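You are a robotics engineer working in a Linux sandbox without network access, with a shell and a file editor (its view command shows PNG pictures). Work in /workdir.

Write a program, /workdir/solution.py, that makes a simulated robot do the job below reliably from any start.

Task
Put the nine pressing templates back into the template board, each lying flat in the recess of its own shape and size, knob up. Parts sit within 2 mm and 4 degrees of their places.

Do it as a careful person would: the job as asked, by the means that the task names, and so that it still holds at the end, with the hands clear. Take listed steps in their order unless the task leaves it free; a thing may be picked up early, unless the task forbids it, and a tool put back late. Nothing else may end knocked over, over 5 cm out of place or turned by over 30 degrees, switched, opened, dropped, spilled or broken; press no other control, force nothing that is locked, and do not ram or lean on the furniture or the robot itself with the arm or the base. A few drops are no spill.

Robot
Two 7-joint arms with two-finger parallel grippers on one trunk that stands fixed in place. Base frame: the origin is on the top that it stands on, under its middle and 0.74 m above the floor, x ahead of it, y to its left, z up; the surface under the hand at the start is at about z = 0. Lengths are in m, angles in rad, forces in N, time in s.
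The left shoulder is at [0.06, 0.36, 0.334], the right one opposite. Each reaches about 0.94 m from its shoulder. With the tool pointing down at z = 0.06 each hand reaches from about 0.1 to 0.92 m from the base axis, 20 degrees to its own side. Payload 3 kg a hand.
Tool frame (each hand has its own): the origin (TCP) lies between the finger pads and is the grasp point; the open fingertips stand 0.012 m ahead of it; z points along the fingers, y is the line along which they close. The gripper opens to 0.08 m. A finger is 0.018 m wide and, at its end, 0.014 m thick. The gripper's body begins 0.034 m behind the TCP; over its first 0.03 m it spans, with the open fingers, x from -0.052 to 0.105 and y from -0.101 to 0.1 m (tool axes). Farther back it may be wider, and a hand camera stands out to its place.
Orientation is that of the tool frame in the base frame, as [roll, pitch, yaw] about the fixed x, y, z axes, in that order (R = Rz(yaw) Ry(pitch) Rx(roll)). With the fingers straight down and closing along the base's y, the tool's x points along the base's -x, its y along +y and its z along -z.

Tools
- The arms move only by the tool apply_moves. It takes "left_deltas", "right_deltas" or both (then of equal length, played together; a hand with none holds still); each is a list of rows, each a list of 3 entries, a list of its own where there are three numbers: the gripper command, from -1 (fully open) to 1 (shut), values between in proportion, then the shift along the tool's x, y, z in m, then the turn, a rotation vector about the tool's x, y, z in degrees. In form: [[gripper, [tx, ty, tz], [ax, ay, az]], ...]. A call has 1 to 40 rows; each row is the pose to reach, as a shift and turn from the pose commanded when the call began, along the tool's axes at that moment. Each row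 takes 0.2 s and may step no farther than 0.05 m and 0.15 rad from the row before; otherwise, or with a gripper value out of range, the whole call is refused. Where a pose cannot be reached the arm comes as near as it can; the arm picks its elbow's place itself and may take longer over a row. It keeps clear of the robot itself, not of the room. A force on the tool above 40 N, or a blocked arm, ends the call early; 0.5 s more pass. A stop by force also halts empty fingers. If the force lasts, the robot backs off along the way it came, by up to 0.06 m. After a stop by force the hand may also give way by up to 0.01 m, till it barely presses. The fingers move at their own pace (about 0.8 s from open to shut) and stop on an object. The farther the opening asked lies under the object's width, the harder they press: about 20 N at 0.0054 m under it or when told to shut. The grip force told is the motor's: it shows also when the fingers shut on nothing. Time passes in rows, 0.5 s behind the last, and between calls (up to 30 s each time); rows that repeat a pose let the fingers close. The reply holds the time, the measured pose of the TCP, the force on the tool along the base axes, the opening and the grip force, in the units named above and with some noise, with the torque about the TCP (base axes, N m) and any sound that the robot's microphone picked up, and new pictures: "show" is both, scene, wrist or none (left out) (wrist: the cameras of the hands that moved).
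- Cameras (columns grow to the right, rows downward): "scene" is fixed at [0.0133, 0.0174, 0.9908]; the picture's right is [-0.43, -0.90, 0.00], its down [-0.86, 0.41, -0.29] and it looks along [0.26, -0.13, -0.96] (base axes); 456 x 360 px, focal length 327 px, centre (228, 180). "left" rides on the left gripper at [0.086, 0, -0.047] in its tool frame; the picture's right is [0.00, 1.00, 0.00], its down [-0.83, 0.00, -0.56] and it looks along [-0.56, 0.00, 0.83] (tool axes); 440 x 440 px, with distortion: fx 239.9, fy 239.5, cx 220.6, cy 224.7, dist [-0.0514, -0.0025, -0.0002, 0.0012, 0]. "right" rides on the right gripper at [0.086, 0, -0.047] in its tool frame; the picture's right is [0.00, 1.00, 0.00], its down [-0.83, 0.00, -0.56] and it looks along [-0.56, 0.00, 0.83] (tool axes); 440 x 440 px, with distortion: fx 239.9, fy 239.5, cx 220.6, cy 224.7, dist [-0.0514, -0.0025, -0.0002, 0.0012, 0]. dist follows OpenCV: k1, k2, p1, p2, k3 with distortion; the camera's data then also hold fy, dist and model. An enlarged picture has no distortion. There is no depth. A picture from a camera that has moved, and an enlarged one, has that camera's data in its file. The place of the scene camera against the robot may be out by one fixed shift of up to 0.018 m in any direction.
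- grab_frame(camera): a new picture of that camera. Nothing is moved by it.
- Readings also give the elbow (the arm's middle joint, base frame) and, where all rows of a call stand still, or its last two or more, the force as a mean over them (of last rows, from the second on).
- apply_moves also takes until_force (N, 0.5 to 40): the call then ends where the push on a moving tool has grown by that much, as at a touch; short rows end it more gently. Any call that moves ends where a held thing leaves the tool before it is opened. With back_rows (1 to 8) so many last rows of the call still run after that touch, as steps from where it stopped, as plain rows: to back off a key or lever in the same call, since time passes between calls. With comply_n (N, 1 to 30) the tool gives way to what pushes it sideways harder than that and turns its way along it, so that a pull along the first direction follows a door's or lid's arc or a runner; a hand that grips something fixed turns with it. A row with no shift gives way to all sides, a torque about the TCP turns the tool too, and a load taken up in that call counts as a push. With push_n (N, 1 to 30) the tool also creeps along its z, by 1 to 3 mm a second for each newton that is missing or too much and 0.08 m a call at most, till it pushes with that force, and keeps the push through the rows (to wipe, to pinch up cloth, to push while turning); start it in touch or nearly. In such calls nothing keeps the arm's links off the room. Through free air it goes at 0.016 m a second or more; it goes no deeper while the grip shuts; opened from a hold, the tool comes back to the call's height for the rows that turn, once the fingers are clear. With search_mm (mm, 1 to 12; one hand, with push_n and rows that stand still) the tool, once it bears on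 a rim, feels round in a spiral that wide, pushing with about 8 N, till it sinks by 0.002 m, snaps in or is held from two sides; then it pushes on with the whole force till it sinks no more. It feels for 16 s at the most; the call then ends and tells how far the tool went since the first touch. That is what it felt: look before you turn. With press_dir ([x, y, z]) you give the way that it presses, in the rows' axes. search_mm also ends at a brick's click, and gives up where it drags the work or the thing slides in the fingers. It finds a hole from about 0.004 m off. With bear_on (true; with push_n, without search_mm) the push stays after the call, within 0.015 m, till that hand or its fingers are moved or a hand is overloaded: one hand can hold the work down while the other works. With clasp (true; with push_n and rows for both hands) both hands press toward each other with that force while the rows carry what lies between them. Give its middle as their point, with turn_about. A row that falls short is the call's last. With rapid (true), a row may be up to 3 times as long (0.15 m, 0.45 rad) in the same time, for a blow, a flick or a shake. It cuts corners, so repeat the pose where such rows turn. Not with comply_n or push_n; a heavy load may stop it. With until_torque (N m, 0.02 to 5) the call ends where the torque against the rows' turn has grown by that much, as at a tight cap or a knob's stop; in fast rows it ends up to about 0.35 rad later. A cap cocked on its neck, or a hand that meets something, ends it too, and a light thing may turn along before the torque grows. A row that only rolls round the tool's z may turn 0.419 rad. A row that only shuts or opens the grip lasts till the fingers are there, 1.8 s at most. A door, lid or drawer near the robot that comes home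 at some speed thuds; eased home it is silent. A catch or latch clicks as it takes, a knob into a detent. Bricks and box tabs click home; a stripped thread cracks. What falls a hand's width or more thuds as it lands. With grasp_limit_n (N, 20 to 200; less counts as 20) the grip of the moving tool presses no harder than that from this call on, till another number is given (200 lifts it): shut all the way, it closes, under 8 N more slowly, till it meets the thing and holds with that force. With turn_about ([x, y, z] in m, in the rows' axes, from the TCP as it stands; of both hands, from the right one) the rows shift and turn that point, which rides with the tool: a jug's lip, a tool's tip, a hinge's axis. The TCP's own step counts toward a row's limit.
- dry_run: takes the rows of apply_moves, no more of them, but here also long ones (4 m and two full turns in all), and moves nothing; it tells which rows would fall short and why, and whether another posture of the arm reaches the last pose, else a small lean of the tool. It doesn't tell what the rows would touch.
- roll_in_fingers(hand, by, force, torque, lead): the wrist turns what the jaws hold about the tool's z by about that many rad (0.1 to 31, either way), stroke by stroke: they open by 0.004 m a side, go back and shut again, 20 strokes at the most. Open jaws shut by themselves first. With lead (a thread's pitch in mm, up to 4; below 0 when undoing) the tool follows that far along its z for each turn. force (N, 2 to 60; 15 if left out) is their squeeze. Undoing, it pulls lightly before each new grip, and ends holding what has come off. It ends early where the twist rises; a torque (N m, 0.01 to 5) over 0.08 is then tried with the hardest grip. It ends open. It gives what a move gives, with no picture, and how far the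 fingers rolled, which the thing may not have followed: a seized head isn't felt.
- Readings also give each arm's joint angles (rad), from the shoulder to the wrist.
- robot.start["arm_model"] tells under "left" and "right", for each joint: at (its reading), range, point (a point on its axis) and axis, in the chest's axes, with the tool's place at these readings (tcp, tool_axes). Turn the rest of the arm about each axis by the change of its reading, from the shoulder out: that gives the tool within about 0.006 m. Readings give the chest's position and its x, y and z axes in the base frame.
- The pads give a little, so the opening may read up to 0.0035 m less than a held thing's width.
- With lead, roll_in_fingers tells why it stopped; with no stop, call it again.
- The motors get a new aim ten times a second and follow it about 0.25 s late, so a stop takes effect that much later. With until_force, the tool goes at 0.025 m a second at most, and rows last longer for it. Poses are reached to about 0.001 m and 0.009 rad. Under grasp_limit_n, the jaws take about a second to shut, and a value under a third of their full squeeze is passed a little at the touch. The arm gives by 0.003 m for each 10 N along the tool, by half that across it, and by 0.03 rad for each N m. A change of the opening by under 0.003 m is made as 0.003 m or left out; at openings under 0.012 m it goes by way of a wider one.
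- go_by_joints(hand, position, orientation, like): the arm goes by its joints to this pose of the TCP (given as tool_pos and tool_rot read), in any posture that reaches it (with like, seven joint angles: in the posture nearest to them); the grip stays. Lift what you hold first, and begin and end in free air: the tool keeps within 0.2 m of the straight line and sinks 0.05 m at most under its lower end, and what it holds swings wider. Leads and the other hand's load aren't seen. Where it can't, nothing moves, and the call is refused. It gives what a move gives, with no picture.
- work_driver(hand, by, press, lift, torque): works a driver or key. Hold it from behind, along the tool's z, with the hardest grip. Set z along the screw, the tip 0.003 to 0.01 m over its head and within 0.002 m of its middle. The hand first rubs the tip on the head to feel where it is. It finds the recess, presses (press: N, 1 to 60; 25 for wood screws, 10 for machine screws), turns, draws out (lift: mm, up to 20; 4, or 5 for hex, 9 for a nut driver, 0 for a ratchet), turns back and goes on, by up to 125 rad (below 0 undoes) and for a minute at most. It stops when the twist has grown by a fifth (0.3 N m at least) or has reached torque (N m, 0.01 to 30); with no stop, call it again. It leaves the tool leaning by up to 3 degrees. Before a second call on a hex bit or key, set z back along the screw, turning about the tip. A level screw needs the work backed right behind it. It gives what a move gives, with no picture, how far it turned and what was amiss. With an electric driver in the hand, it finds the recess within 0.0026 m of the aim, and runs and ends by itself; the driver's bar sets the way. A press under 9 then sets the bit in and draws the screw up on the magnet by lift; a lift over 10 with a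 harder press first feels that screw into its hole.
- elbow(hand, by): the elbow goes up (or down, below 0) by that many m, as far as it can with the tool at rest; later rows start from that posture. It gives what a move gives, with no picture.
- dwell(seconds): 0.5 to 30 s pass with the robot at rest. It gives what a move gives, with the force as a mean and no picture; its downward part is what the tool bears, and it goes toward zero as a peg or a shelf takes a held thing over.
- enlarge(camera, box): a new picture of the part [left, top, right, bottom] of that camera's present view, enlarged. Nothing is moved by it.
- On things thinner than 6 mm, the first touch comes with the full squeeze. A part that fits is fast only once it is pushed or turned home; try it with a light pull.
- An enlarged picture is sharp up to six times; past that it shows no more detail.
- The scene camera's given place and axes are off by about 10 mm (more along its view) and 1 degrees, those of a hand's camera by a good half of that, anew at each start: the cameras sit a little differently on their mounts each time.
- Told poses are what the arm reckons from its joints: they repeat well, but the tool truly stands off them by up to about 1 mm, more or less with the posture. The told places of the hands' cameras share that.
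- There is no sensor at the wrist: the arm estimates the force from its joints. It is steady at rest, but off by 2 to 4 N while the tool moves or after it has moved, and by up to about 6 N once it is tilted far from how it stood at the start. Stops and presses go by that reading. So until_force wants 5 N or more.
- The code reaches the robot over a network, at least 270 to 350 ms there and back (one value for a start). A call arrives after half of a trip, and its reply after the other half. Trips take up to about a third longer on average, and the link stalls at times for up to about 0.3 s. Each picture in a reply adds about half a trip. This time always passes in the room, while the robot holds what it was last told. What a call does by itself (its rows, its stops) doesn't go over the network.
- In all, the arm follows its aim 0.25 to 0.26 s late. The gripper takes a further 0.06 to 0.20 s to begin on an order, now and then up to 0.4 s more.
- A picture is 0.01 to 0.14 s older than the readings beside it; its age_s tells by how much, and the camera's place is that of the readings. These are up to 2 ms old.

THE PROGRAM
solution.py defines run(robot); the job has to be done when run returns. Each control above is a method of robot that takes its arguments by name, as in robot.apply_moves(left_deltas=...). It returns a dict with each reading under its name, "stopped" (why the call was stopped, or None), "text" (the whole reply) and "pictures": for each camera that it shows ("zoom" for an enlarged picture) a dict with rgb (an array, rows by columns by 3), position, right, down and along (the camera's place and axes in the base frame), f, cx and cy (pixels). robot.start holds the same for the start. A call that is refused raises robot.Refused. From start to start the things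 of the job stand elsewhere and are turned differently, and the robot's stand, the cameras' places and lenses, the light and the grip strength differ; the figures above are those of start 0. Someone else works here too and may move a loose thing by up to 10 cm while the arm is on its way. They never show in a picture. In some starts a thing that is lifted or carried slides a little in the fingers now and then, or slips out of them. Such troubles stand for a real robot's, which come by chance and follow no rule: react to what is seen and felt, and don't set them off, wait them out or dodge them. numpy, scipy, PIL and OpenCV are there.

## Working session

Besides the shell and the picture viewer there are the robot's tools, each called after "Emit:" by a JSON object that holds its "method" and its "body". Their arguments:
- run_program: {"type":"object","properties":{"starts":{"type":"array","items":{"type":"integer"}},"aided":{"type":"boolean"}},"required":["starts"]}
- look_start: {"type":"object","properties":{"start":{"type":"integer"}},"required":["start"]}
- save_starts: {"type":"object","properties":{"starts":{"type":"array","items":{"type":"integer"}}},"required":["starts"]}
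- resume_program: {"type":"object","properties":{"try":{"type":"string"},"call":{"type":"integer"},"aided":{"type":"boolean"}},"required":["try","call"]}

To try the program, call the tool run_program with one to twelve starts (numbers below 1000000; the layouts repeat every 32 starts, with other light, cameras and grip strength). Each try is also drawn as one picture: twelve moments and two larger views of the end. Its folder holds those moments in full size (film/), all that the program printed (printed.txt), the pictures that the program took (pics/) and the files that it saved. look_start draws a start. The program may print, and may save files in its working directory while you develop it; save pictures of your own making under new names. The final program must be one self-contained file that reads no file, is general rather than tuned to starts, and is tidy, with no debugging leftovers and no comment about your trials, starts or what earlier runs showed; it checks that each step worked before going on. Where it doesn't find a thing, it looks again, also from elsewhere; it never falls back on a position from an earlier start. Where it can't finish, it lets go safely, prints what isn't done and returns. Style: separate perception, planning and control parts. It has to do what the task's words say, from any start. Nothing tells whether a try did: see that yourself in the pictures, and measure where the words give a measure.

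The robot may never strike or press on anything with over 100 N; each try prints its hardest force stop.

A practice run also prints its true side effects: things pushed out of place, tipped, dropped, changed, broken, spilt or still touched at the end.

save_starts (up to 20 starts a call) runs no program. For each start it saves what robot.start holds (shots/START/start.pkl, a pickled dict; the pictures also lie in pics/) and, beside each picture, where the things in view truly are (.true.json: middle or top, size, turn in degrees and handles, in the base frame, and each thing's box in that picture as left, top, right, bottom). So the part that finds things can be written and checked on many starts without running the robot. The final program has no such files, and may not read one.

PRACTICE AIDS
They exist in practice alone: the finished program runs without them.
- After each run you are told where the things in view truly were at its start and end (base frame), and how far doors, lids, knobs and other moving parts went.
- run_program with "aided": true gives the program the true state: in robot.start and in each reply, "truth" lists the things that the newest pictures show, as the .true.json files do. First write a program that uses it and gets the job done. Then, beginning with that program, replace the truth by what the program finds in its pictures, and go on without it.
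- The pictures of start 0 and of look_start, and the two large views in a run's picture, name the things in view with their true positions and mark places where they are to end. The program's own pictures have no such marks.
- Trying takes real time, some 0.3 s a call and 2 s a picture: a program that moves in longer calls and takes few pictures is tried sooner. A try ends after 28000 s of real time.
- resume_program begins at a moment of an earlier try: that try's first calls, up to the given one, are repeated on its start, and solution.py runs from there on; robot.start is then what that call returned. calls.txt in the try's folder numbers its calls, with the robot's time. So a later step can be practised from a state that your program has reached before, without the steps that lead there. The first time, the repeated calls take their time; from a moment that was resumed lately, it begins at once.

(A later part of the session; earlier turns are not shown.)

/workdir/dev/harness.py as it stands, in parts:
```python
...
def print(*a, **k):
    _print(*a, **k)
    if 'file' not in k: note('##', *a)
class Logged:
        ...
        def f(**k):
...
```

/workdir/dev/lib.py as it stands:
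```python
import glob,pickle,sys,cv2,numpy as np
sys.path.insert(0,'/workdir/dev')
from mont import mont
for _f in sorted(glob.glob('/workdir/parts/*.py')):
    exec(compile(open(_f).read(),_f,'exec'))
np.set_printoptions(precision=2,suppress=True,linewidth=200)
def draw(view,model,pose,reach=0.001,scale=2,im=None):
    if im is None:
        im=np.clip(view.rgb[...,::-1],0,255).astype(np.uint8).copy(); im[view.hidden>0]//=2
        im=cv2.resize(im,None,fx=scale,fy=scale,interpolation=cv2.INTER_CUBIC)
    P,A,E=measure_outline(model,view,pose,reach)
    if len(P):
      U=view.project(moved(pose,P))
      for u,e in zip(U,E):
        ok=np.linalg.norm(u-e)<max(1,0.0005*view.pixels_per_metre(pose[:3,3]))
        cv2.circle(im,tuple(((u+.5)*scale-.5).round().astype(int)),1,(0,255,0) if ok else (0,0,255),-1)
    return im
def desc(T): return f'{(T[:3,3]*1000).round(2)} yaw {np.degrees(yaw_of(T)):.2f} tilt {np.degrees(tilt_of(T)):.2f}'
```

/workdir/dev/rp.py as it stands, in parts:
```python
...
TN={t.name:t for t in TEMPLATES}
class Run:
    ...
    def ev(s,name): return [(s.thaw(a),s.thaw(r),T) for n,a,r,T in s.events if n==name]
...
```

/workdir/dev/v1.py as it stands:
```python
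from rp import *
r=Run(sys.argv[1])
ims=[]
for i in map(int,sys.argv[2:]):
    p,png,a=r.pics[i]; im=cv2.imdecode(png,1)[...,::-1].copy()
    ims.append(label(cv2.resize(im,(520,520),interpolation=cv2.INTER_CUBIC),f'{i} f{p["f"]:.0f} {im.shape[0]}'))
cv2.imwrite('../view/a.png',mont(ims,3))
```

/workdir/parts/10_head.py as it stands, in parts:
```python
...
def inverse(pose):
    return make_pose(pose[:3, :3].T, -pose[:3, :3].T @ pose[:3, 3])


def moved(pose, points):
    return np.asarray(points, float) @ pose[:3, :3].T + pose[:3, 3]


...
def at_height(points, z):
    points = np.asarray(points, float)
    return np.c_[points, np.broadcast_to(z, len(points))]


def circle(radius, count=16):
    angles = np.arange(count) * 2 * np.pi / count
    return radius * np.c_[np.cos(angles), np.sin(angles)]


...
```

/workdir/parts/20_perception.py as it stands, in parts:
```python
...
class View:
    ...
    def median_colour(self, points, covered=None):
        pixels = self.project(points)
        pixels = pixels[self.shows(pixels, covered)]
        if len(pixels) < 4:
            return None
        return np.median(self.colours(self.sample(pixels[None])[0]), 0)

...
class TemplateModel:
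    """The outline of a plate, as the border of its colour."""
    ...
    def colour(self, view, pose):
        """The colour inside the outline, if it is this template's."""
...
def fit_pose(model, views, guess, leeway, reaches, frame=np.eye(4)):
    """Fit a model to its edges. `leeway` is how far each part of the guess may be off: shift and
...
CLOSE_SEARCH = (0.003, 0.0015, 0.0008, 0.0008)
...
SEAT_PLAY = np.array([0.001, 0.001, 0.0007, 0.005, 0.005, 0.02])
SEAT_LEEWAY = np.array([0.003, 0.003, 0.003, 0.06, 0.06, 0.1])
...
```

View /workdir/view/b.png

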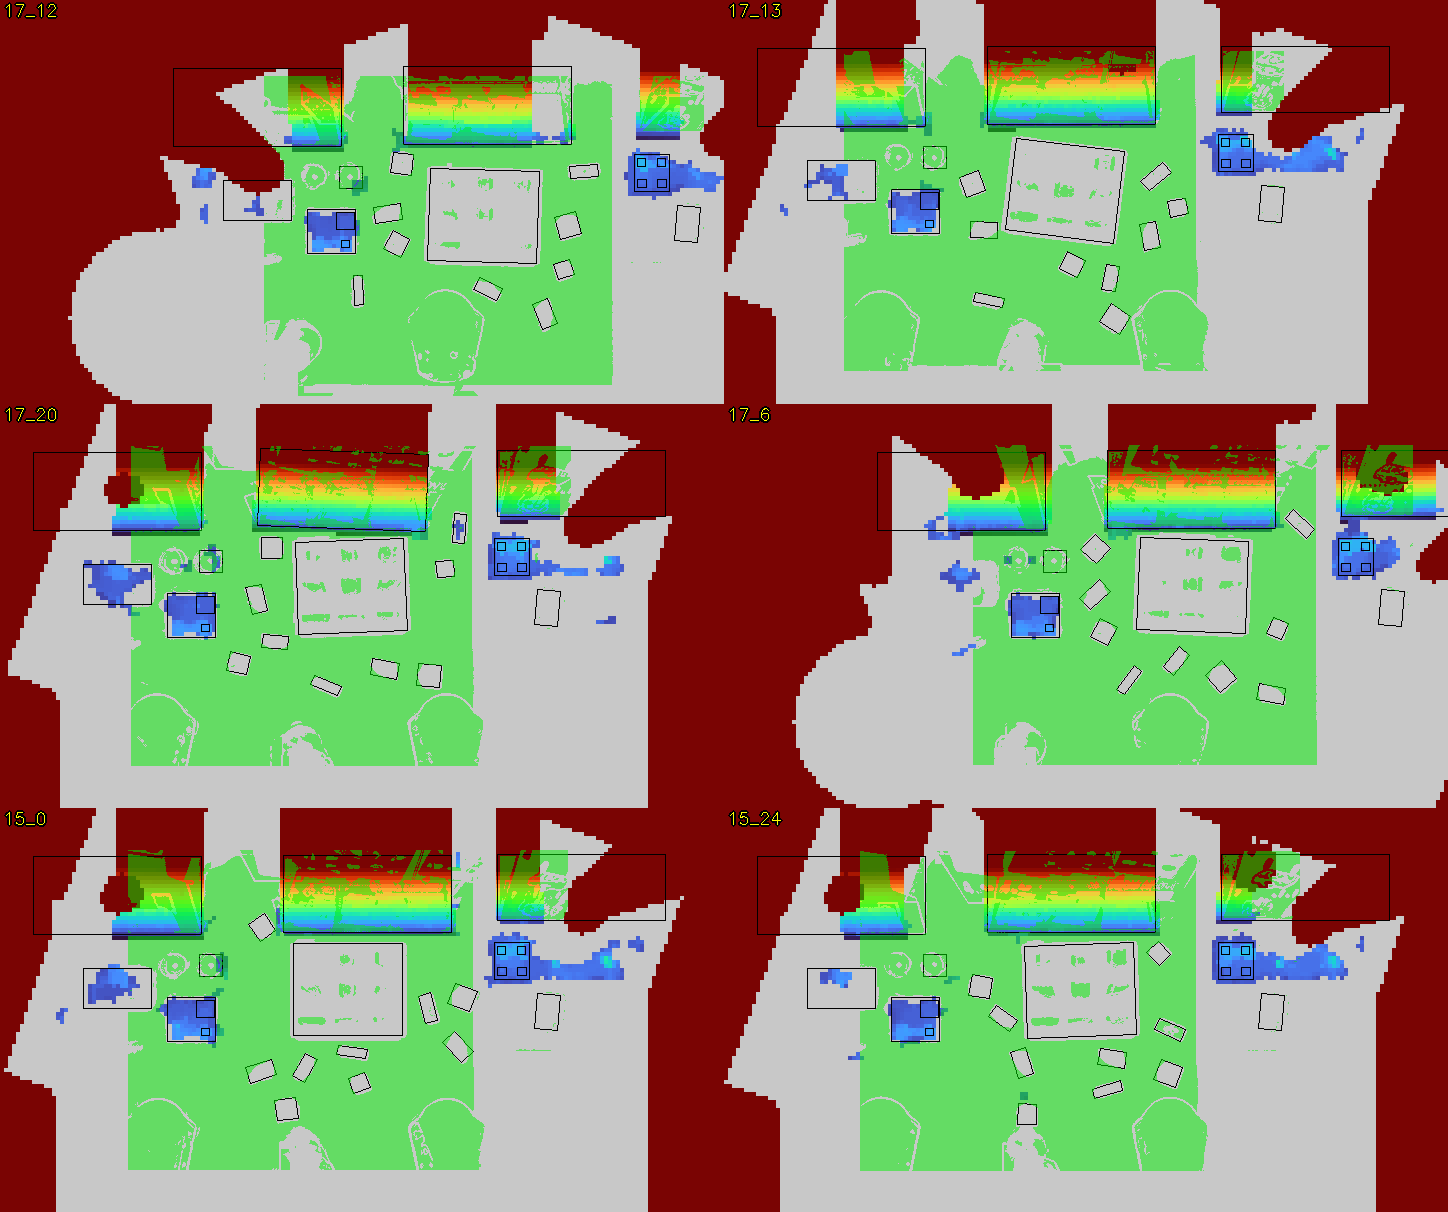

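```bash
cd /workdir; grep -E 'calibrate|sight_board|lower|is_seated|fit_grip' runs/017_start20/notes.txt | cut -c1-175; cd dev; python3 v1.py 17_20 32 33 45 46 65 66 67 68
```

```text
[78s c60 p18] calibrate_mount [5.9 3.9 2. ] [0.4 0.2 0.1] board [ 400.2 -122.3   19.1] y-88.0 t0.0 [(0.81, 673), (0.74, 616), (0.91, 685), (0.91, 645), (0.68, 520), (0.81, 500
[105s c69 p21] calibrate_mount [5.3 3.7 2.2] [0.5 0.3 0.1] board [ 399.6 -122.8   18.9] y-88.0 t0.0 [(0.88, 722), (0.67, 555), (0.73, 601), (0.74, 616), (0.89, 736), (0.74, 58
[147s c83 p23] fit_grip green collar sup 0.88 n72 change [-0.5  0.7 -0.1] [-0.2  0.  -0.1] w0.0148 (0.2s)
[154s c87 p24] fit_grip green collar sup 0.94 n78 change [0.1 0.4 0. ] [-0.1 -0.  -0.1] w0.0148 (0.1s)
[154s c87 p24] sight_board [ 399.3 -122.9   19.2] y-88.1 t0.1 sup 0.96 n253 (0.0s)
[159s c90 p24] lower height 0.7 off [-0.7  0.2  0.7] [ 0.   0.2 -0.2] F[-1.1, 1.6, 5.5] q[ 0.41  0.27  0.01  2.77  0.03  0.09 -2.96] (8.0s)
[165s c94 p25] sight_board [ 399.2 -122.8   19. ] y-88.1 t0.1 sup 0.96 n229 (0.0s)
[165s c94 p25] is_seated green collar True sup 1.00 n108 [-0.5 -0.4  0.2] [ 0.1 -0.  -0.2] tilt 0.4 TRUE [ 401. -210.   26.] y-88.0 t0 (0.0s)
[185s c107 p27] fit_grip medium pocket sup 1.00 n48 change [-0.2  0.1 -0.6] [0.  0.1 0.1] w0.0144 (0.0s)
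[194s c111 p28] fit_grip medium pocket sup 1.00 n47 change [0.2 0.4 0.8] [-0.1  0.  -0. ] w0.0144 (0.0s)
[194s c111 p28] sight_board [ 399.7 -122.8   19.3] y-88.1 t0.1 sup 0.91 n234 (0.0s)
[203s c117 p28] lower height 0.7 off [-0.2  0.1  0.7] [-0.   0.   0.2] F[-1.5, 0.2, 5.1] q[ 0.38  0.42  0.12  2.44 -0.17  0.29  0.45] (16.5s)
[208s c121 p29] sight_board [ 400.  -123.    19.4] y-88.1 t0.1 sup 0.98 n146 (0.0s)
[208s c121 p29] is_seated medium pocket True sup 0.98 n107 [-0.6  0.4  0.7] [ 0.1 -0.   0.3] tilt 0.2 TRUE [ 473. -120.   26.] y-88.0 t0 (0.0s)
[226s c132 p31] fit_grip small pocket sup 1.00 n39 change [ 0.7 -0.2 -0.6] [ 0.  -0.2  0.2] w0.0144 (0.0s)
[234s c136 p32] fit_grip small pocket sup 0.97 n39 change [-0.7 -0.   0.3] [-0.2  0.2 -0.6] w0.0144 (0.0s)
[234s c136 p32] sight_board [ 399.5 -123.2   19.1] y-88.1 t0.1 sup 0.90 n161 (0.0s)
[243s c142 p32] lower height 4.4 off [-0.  -0.2  4.4] [-0.1 -0.2 -0.1] F[0.3, 1.4, 0.4] q[ 0.5   0.49  0.15  2.29 -0.2   0.37  1.13] (13.0s)
[248s c146 p33] fit_grip small pocket sup 0.97 n38 change [-0.3  0.2  0.4] [ 1.8 -0.6  3.4] w0.0144 (0.2s)
[248s c146 p33] sight_board [ 399.5 -123.    19.2] y-88.1 t0.0 sup 0.88 n160 (0.0s)
[257s c152 p33] lower height 0.9 off [-0.3  0.3  0.9] [-0.1 -0.   0.3] F[0.3, 0.0, 1.7] q[ 0.48  0.5   0.16  2.27 -0.14  0.39  1.12] (14.2s)
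[263s c156 p34] sight_board [ 399.6 -123.3   19.1] y-88.0 t0.1 sup 0.99 n97 (0.0s)
[263s c156 p34] is_seated small pocket True sup 0.98 n88 [-0.3  0.8  0.4] [0.1 0.  0.1] tilt 0.6 TRUE [471. -32.  26.] y-88.0 t0 (0.0s)
[282s c169 p36] fit_grip round pocket sup 0.97 n64 change [-0.1  0.3 -0.1] [0.2 0.1 0.1] w0.0148 (0.0s)
[287s c173 p37] fit_grip round pocket sup 1.00 n67 change [-0.4 -0.1 -0.2] [-0.   0.1  0.1] w0.0148 (0.0s)
[287s c173 p37] sight_board [ 399.5 -123.3   19.1] y-88.0 t0.1 sup 0.87 n297 (0.0s)
[294s c177 p37] lower height 0.5 off [0.4 0.5 0.5] [-0.1 -0.1 -0.2] F[1.7, 2.6, 2.8] q[ 0.84  0.33 -0.17  2.63  0.29  0.2   1.76] (10.9s)
[300s c181 p38] sight_board [ 399.6 -123.1   19.2] y-88.0 t0.2 sup 0.97 n205 (0.0s)
[300s c181 p38] is_seated round pocket True sup 1.00 n120 [0.7 0.3 0. ] [ 0.  -0.  -0.2] tilt 0.3 TRUE [ 399. -124.   26.] y-88.0 t0 (0.0s)
[320s c194 p40] fit_grip flap sup 0.98 n58 change [ 0.2  0.2 -0.4] [ 0.2  0.  -0. ] w0.0144 (0.0s)
[324s c197 p41] fit_grip flap sup 0.93 n55 change [ 0.  -0.7 -1.4] [ 0.3 -0.1 -2.6] w0.0144 (0.2s)
[324s c197 p41] sight_board [ 399.7 -123.    19.4] y-88.1 t0.1 sup 0.77 n182 (0.1s)
[332s c202 p41] lower height 0.4 off [0.  0.2 0.4] [ 0.3 -0.   0.2] F[-0.7, 1.4, 5.5] q[ 0.11  0.19  0.34  2.82 -0.16  0.39  0.17] (11.8s)
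[337s c206 p42] sight_board [ 399.9 -122.9   19.2] y-88.1 t0.0 sup 0.85 n83 (0.0s)
[337s c206 p42] is_seated flap True sup 0.99 n105 [0.2 0.5 0.1] [-0.1  0.   0.1] tilt 1.3 TRUE [ 328. -214.   26.] y-88.0 t0 (0.1s)
[357s c219 p44] fit_grip placket sup 0.75 n41 change [ 0.1 -0.3  0.3] [ 0.2 -0.1  1.8] w0.0141 (0.2s)
[364s c222 p45] fit_grip placket sup 1.00 n56 change [-0.4  0.   0.3] [0.2 0.  0.1] w0.0141 (0.0s)
[364s c222 p45] sight_board [ 399.9 -123.2   19. ] y-88.1 t0.0 sup 0.78 n170 (0.0s)
[370s c226 p45] lower height 5.9 off [0.  1.1 5.9] [ 0.1  0.  -0.1] F[-0.1, 1.5, 2.1] q[ 0.46  0.24  0.17  2.81 -0.35  0.1   1.66] (8.5s)
[375s c230 p46] fit_grip placket sup 1.00 n55 change [-0.3 -0.   0.6] [ 0.1  0.1 -0.1] w0.0144 (0.0s)
[375s c230 p46] sight_board [ 399.9 -123.1   19. ] y-88.1 t0.0 sup 0.79 n171 (0.0s)
[382s c234 p46] lower height 1.7 off [-0.3 -0.1  1.7] [ 0.1 -0.  -0.1] F[-0.6, 1.2, 0.9] q[ 0.46  0.26  0.15  2.81 -0.4   0.09  1.71] (9.2s)
[387s c238 p47] sight_board [ 399.9 -123.1   19.1] y-88.0 t0.1 sup 0.99 n104 (0.0s)
[387s c238 p47] is_seated placket True sup 0.99 n100 [0.1 0.7 0.3] [-0.1 -0.1  0. ] tilt 0.7 TRUE [ 326. -126.   26.] y-88.0 t0 (0.0s)
[406s c248 p50] calibrate_mount [ 1.  -2.  -4.7] [ 0.1 -0.5  0.1] board [ 399.5 -122.9   18.9] y-88.0 t0.0 [(0.78, 317), (0.8, 307), (0.77, 309)] (0.1s)
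[428s c262 p52] fit_grip red collar sup 0.98 n63 change [-0.3 -0.1  0.4] [ 0.1  0.2 -0. ] w0.0144 (0.0s)
[433s c266 p53] fit_grip red collar sup 1.00 n60 change [ 0.5  0.1 -0.1] [ 0.1 -0.1 -0. ] w0.0144 (0.0s)
[433s c266 p53] sight_board [ 399.4 -123.1   19.2] y-88.0 t0.0 sup 0.80 n113 (0.0s)
[442s c272 p53] lower height -0.0 off [ 0.3  0.3 -0. ] [0.1 0.  0.2] F[-0.2, 0.2, 3.1] q[0.47 0.55 0.33 2.21 0.07 0.55 0.93] (13.1s)
[447s c276 p54] sight_board [ 399.6 -122.9   19.1] y-87.9 t0.0 sup 1.00 n76 (0.0s)
[447s c276 p54] is_seated red collar True sup 1.00 n116 [0.1 0.5 0.2] [ 0.  -0.  -0.1] tilt 0.3 TRUE [395. -37.  26.] y-88.0 t0 (0.1s)
[487s c297 p55] lower height 0.5 off [ 0.7 -0.4  0.5] [ 0.  -0.4  0. ] F[1.8, 2.8, 3.0] q[0.41 0.75 0.5  2.1  0.31 1.18 0.51] (14.2s)
[511s c310 p57] fit_grip large pocket sup 1.00 n78 change [-0.  -0.   0.8] [ 0.4 -0.1 -0. ] w0.0141 (0.0s)
[520s c314 p58] fit_grip large pocket sup 0.95 n74 change [-0.5 -0.3  0.1] [-0.3  0.1  0.1] w0.0141 (0.2s)
[520s c314 p58] sight_board [ 399.1 -122.4   19.5] y-88.3 t0.1 sup 0.93 n86 (0.0s)
[528s c319 p58] lower height 0.4 off [ 0.2 -0.2  0.4] [ 0.1 -0.   0.2] F[-1.4, 1.3, 7.3] q[ 0.21  0.37  0.1   2.55 -0.14  0.23  0.77] (10.2s)
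[533s c323 p59] sight_board [ 400.1 -123.    19. ] y-88.1 t0.0 sup 1.00 n48 (0.0s)
[533s c323 p59] is_seated large pocket True sup 1.00 n134 [ 0.1 -0.3  0.6] [-0.  -0.  -0.1] tilt 0.2 TRUE [ 476. -209.   26.] y-88.0 t0 (0.1s)
[578s c349 p65] fit_grip cuff sup 0.91 n81 change [ 0.3 -0.2 -0.1] [ 0.3 -0.2 -0.1] w0.0148 (0.3s)
[586s c353 p66] fit_grip cuff sup 1.00 n89 change [-0.6  0.6 -5.3] [0.3 0.1 0.2] w0.0144 (0.0s)
[586s c353 p66] sight_board [ 400.8 -122.5   18. ] y-88.1 t0.2 sup 0.74 n100 (0.0s)
[592s c357 p66] lower height 5.5 off [-0.1 -0.6  5.5] [-0.1 -0.1 -0.1] F[-2.5, 1.1, 0.9] q[ 0.65  0.3   0.18  2.64 -0.23  0.21  0.85] (8.9s)
[597s c361 p67] fit_grip cuff sup 0.98 n87 change [0.4 0.3 0.6] [ 0.2 -0.  -0.1] w0.0144 (0.0s)
[597s c361 p67] sight_board [ 401.  -122.7   18.4] y-88.1 t0.2 sup 0.75 n101 (0.0s)
[606s c367 p67] lower height 6.4 off [ 0.3 -0.6  6.4] [-0.1  0.1  0.1] F[-0.4, 1.2, 0.9] q[ 0.64  0.3   0.19  2.64 -0.22  0.21  0.83] (11.1s)
[611s c371 p68] sight_board [ 400.3 -122.8   18.9] y-88.1 t0.0 sup 1.00 n65 (0.0s)
[611s c371 p68] is_seated cuff True sup 0.93 n107 [-0.5 -0.8  0.2] [0.1 0.  0.1] tilt 0.2 TRUE [322. -37.  26.] y-88.0 t0 (0.1s)
```

View /workdir/view/a.png

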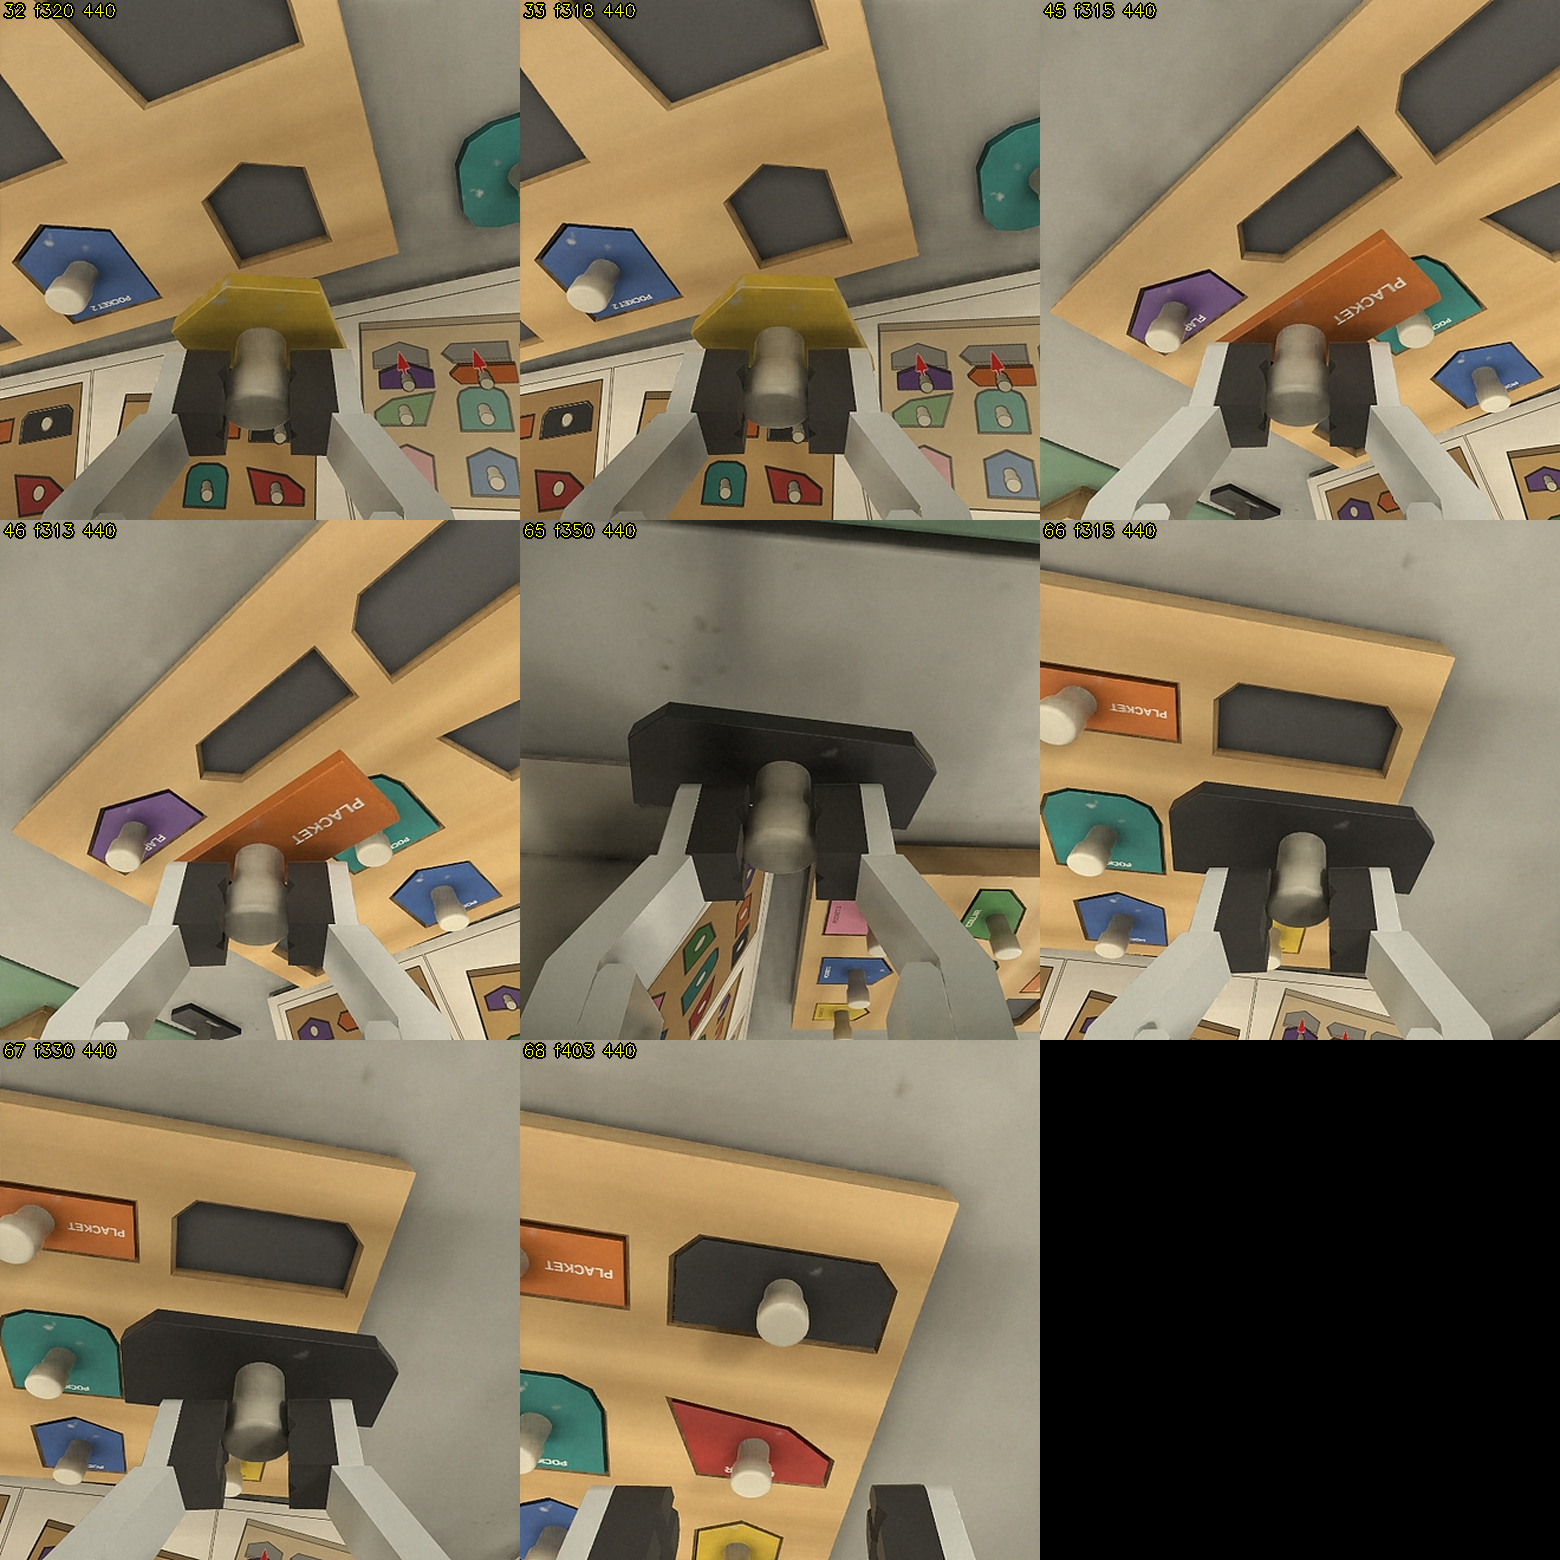

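```bash
cd /workdir/dev; cat > e25.py <<'E'
from rp import *
cuff=TN['cuff'];m=TemplateModel(cuff)
def vals(view,pose):
    pl=m.colour(view,pose)
    if pl is None: return None
    return np.array([(lambda c:np.nan if c is None else c[2]-pl[2])(view.median_colour(moved(pose,at_height(circle(0.003),z)))) for z in (0.008,0.012,0.016,0.020,0.024)])
for n in ('17_12','17_13','17_20','17_6','15_0','15_24','15_6'):
    r=Run(n);seen=set()
    for (t,view,board),res,T in r.ev('is_seated'):
        if t is cuff:
            seat=board@t.seat;mm=TemplateModel(t,sunk=True);f=fit_pose(mm,[view],seat,SEAT_PLAY,CLOSE_SEARCH[1:]);g=fit_pose(mm,[view],f.pose,SEAT_LEEWAY,CLOSE_SEARCH[1:])
            print(n,view.id,res,'sup %.2f'%f.support,vals(view,f.pose),'ptp %.1f'%(1000*np.ptp(moved(inverse(board)@g.pose,at_height(t.outline,0))[:,2])))
    for (t,views,g),res,T in r.ev('refit_template'):
        if t is cuff and res is not None and n!='17_12': print(n,'   loose',views[0].id,vals(views[0],res.pose))
    P=[]
    for (t,view,board),res,T in r.ev('is_seated'):
        if t is not cuff:
            mm=TemplateModel(t,sunk=True);f=fit_pose(mm,[view],board@t.seat,SEAT_PLAY,CLOSE_SEARCH[1:]);g=fit_pose(mm,[view],f.pose,SEAT_LEEWAY,CLOSE_SEARCH[1:])
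            P.append(1000*np.ptp(moved(inverse(board)@g.pose,at_height(t.outline,0))[:,2]))
    print(n,'others ptp',np.array(P))
E
python3 e25.py
```

```text
17_12 56 False sup 0.82 [1.05 1.05 1.05 1.03 1.03] ptp 3.8
17_12 60 False sup 1.00 [-0.08  0.07  0.56  1.    1.01] ptp 1.4
17_12 145 False sup 0.80 [-0.09  0.06  0.41  0.99  1.  ] ptp 1.6
17_12 153 False sup 0.69 [-0.1   0.08  0.38  0.88  0.9 ] ptp 1.4
17_12 158 False sup 0.61 [-0.11  0.03  0.26  0.97  0.99] ptp 1.2
17_12 286 False sup 0.61 [-0.12  0.03  0.25  0.97  0.99] ptp 1.5
17_12 289 False sup 0.65 [-0.12  0.05  0.32  0.96  0.99] ptp 4.9
17_12 others ptp [0.12 0.31 1.   0.07 0.44 0.56 0.4 ]
17_13 30 True sup 0.90 [0.4  0.71 0.95 0.98 1.  ] ptp 1.7
17_13 73 True sup 0.62 [1.04 1.04 1.04 1.04 1.03] ptp 0.3
17_13    loose 26 [0.15 0.46 0.98 1.02 1.02]
17_13    loose 27 [0.21 0.52 1.   1.03 1.04]
17_13 others ptp [0.23 0.2  0.42 0.52 0.11 0.63 0.41 0.06 0.32 0.01 0.27 0.57]
17_20 68 True sup 0.93 [1.   1.08 1.08 1.06 1.05] ptp 0.2
17_20    loose 64 [0.58 0.98 1.13 1.14 1.13]
17_20 others ptp [0.3  0.19 0.46 0.35 0.91 0.6  0.3  0.24]
17_6 46 True sup 0.99 [1.08 1.09 1.08 1.08 1.08] ptp 1.2
17_6    loose 42 [0.59 0.7  0.72 0.73 0.74]
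17_6    loose 43 [0.66 0.7  0.7  0.71 0.71]
17_6 others ptp [0.68 0.19 0.59 0.05 0.24 0.19 0.63 0.39 0.54]
15_0 33 True sup 0.72 [1.08 1.09 1.1  1.09 1.09] ptp 1.5
15_0    loose 30 [1.09 1.09 1.08 1.06 1.06]
15_0 others ptp [0.37 0.11 0.66 0.58 0.43 0.03 0.34 0.28]
15_24 48 True sup 0.76 [0.67 0.87 1.11 1.1  1.04] ptp 0.0
15_24 65 True sup 0.93 [0.91 0.91 0.91 0.91 0.91] ptp 2.3
15_24 75 False sup 0.62 [0.95 0.95 0.95 0.95 0.95] ptp 0.7
15_24 77 True sup 0.85 [0.84 1.08 1.12 1.09 1.07] ptp 0.2
15_24 84 True sup 0.92 [0.91 0.91 0.91 0.91 0.91] ptp 1.9
15_24    loose 45 [0.29 0.42 0.71 0.92 0.95]
15_24    loose 75 [0.95 0.95 0.95 0.95 0.95]
15_24 others ptp [0.54 0.44 0.53 0.14 0.68 0.56 0.24 0.69 1.1  0.4 ]
15_6 49 True sup 0.97 [1.1  1.1  1.1  1.09 1.09] ptp 0.7
15_6    loose 45 [0.57 0.71 0.72 0.72 0.75]
15_6    loose 46 [0.67 0.7  0.71 0.73 0.73]
15_6 others ptp [0.94 0.13 0.44 0.23 0.62 0.9  0.73 0.57 0.73]
```

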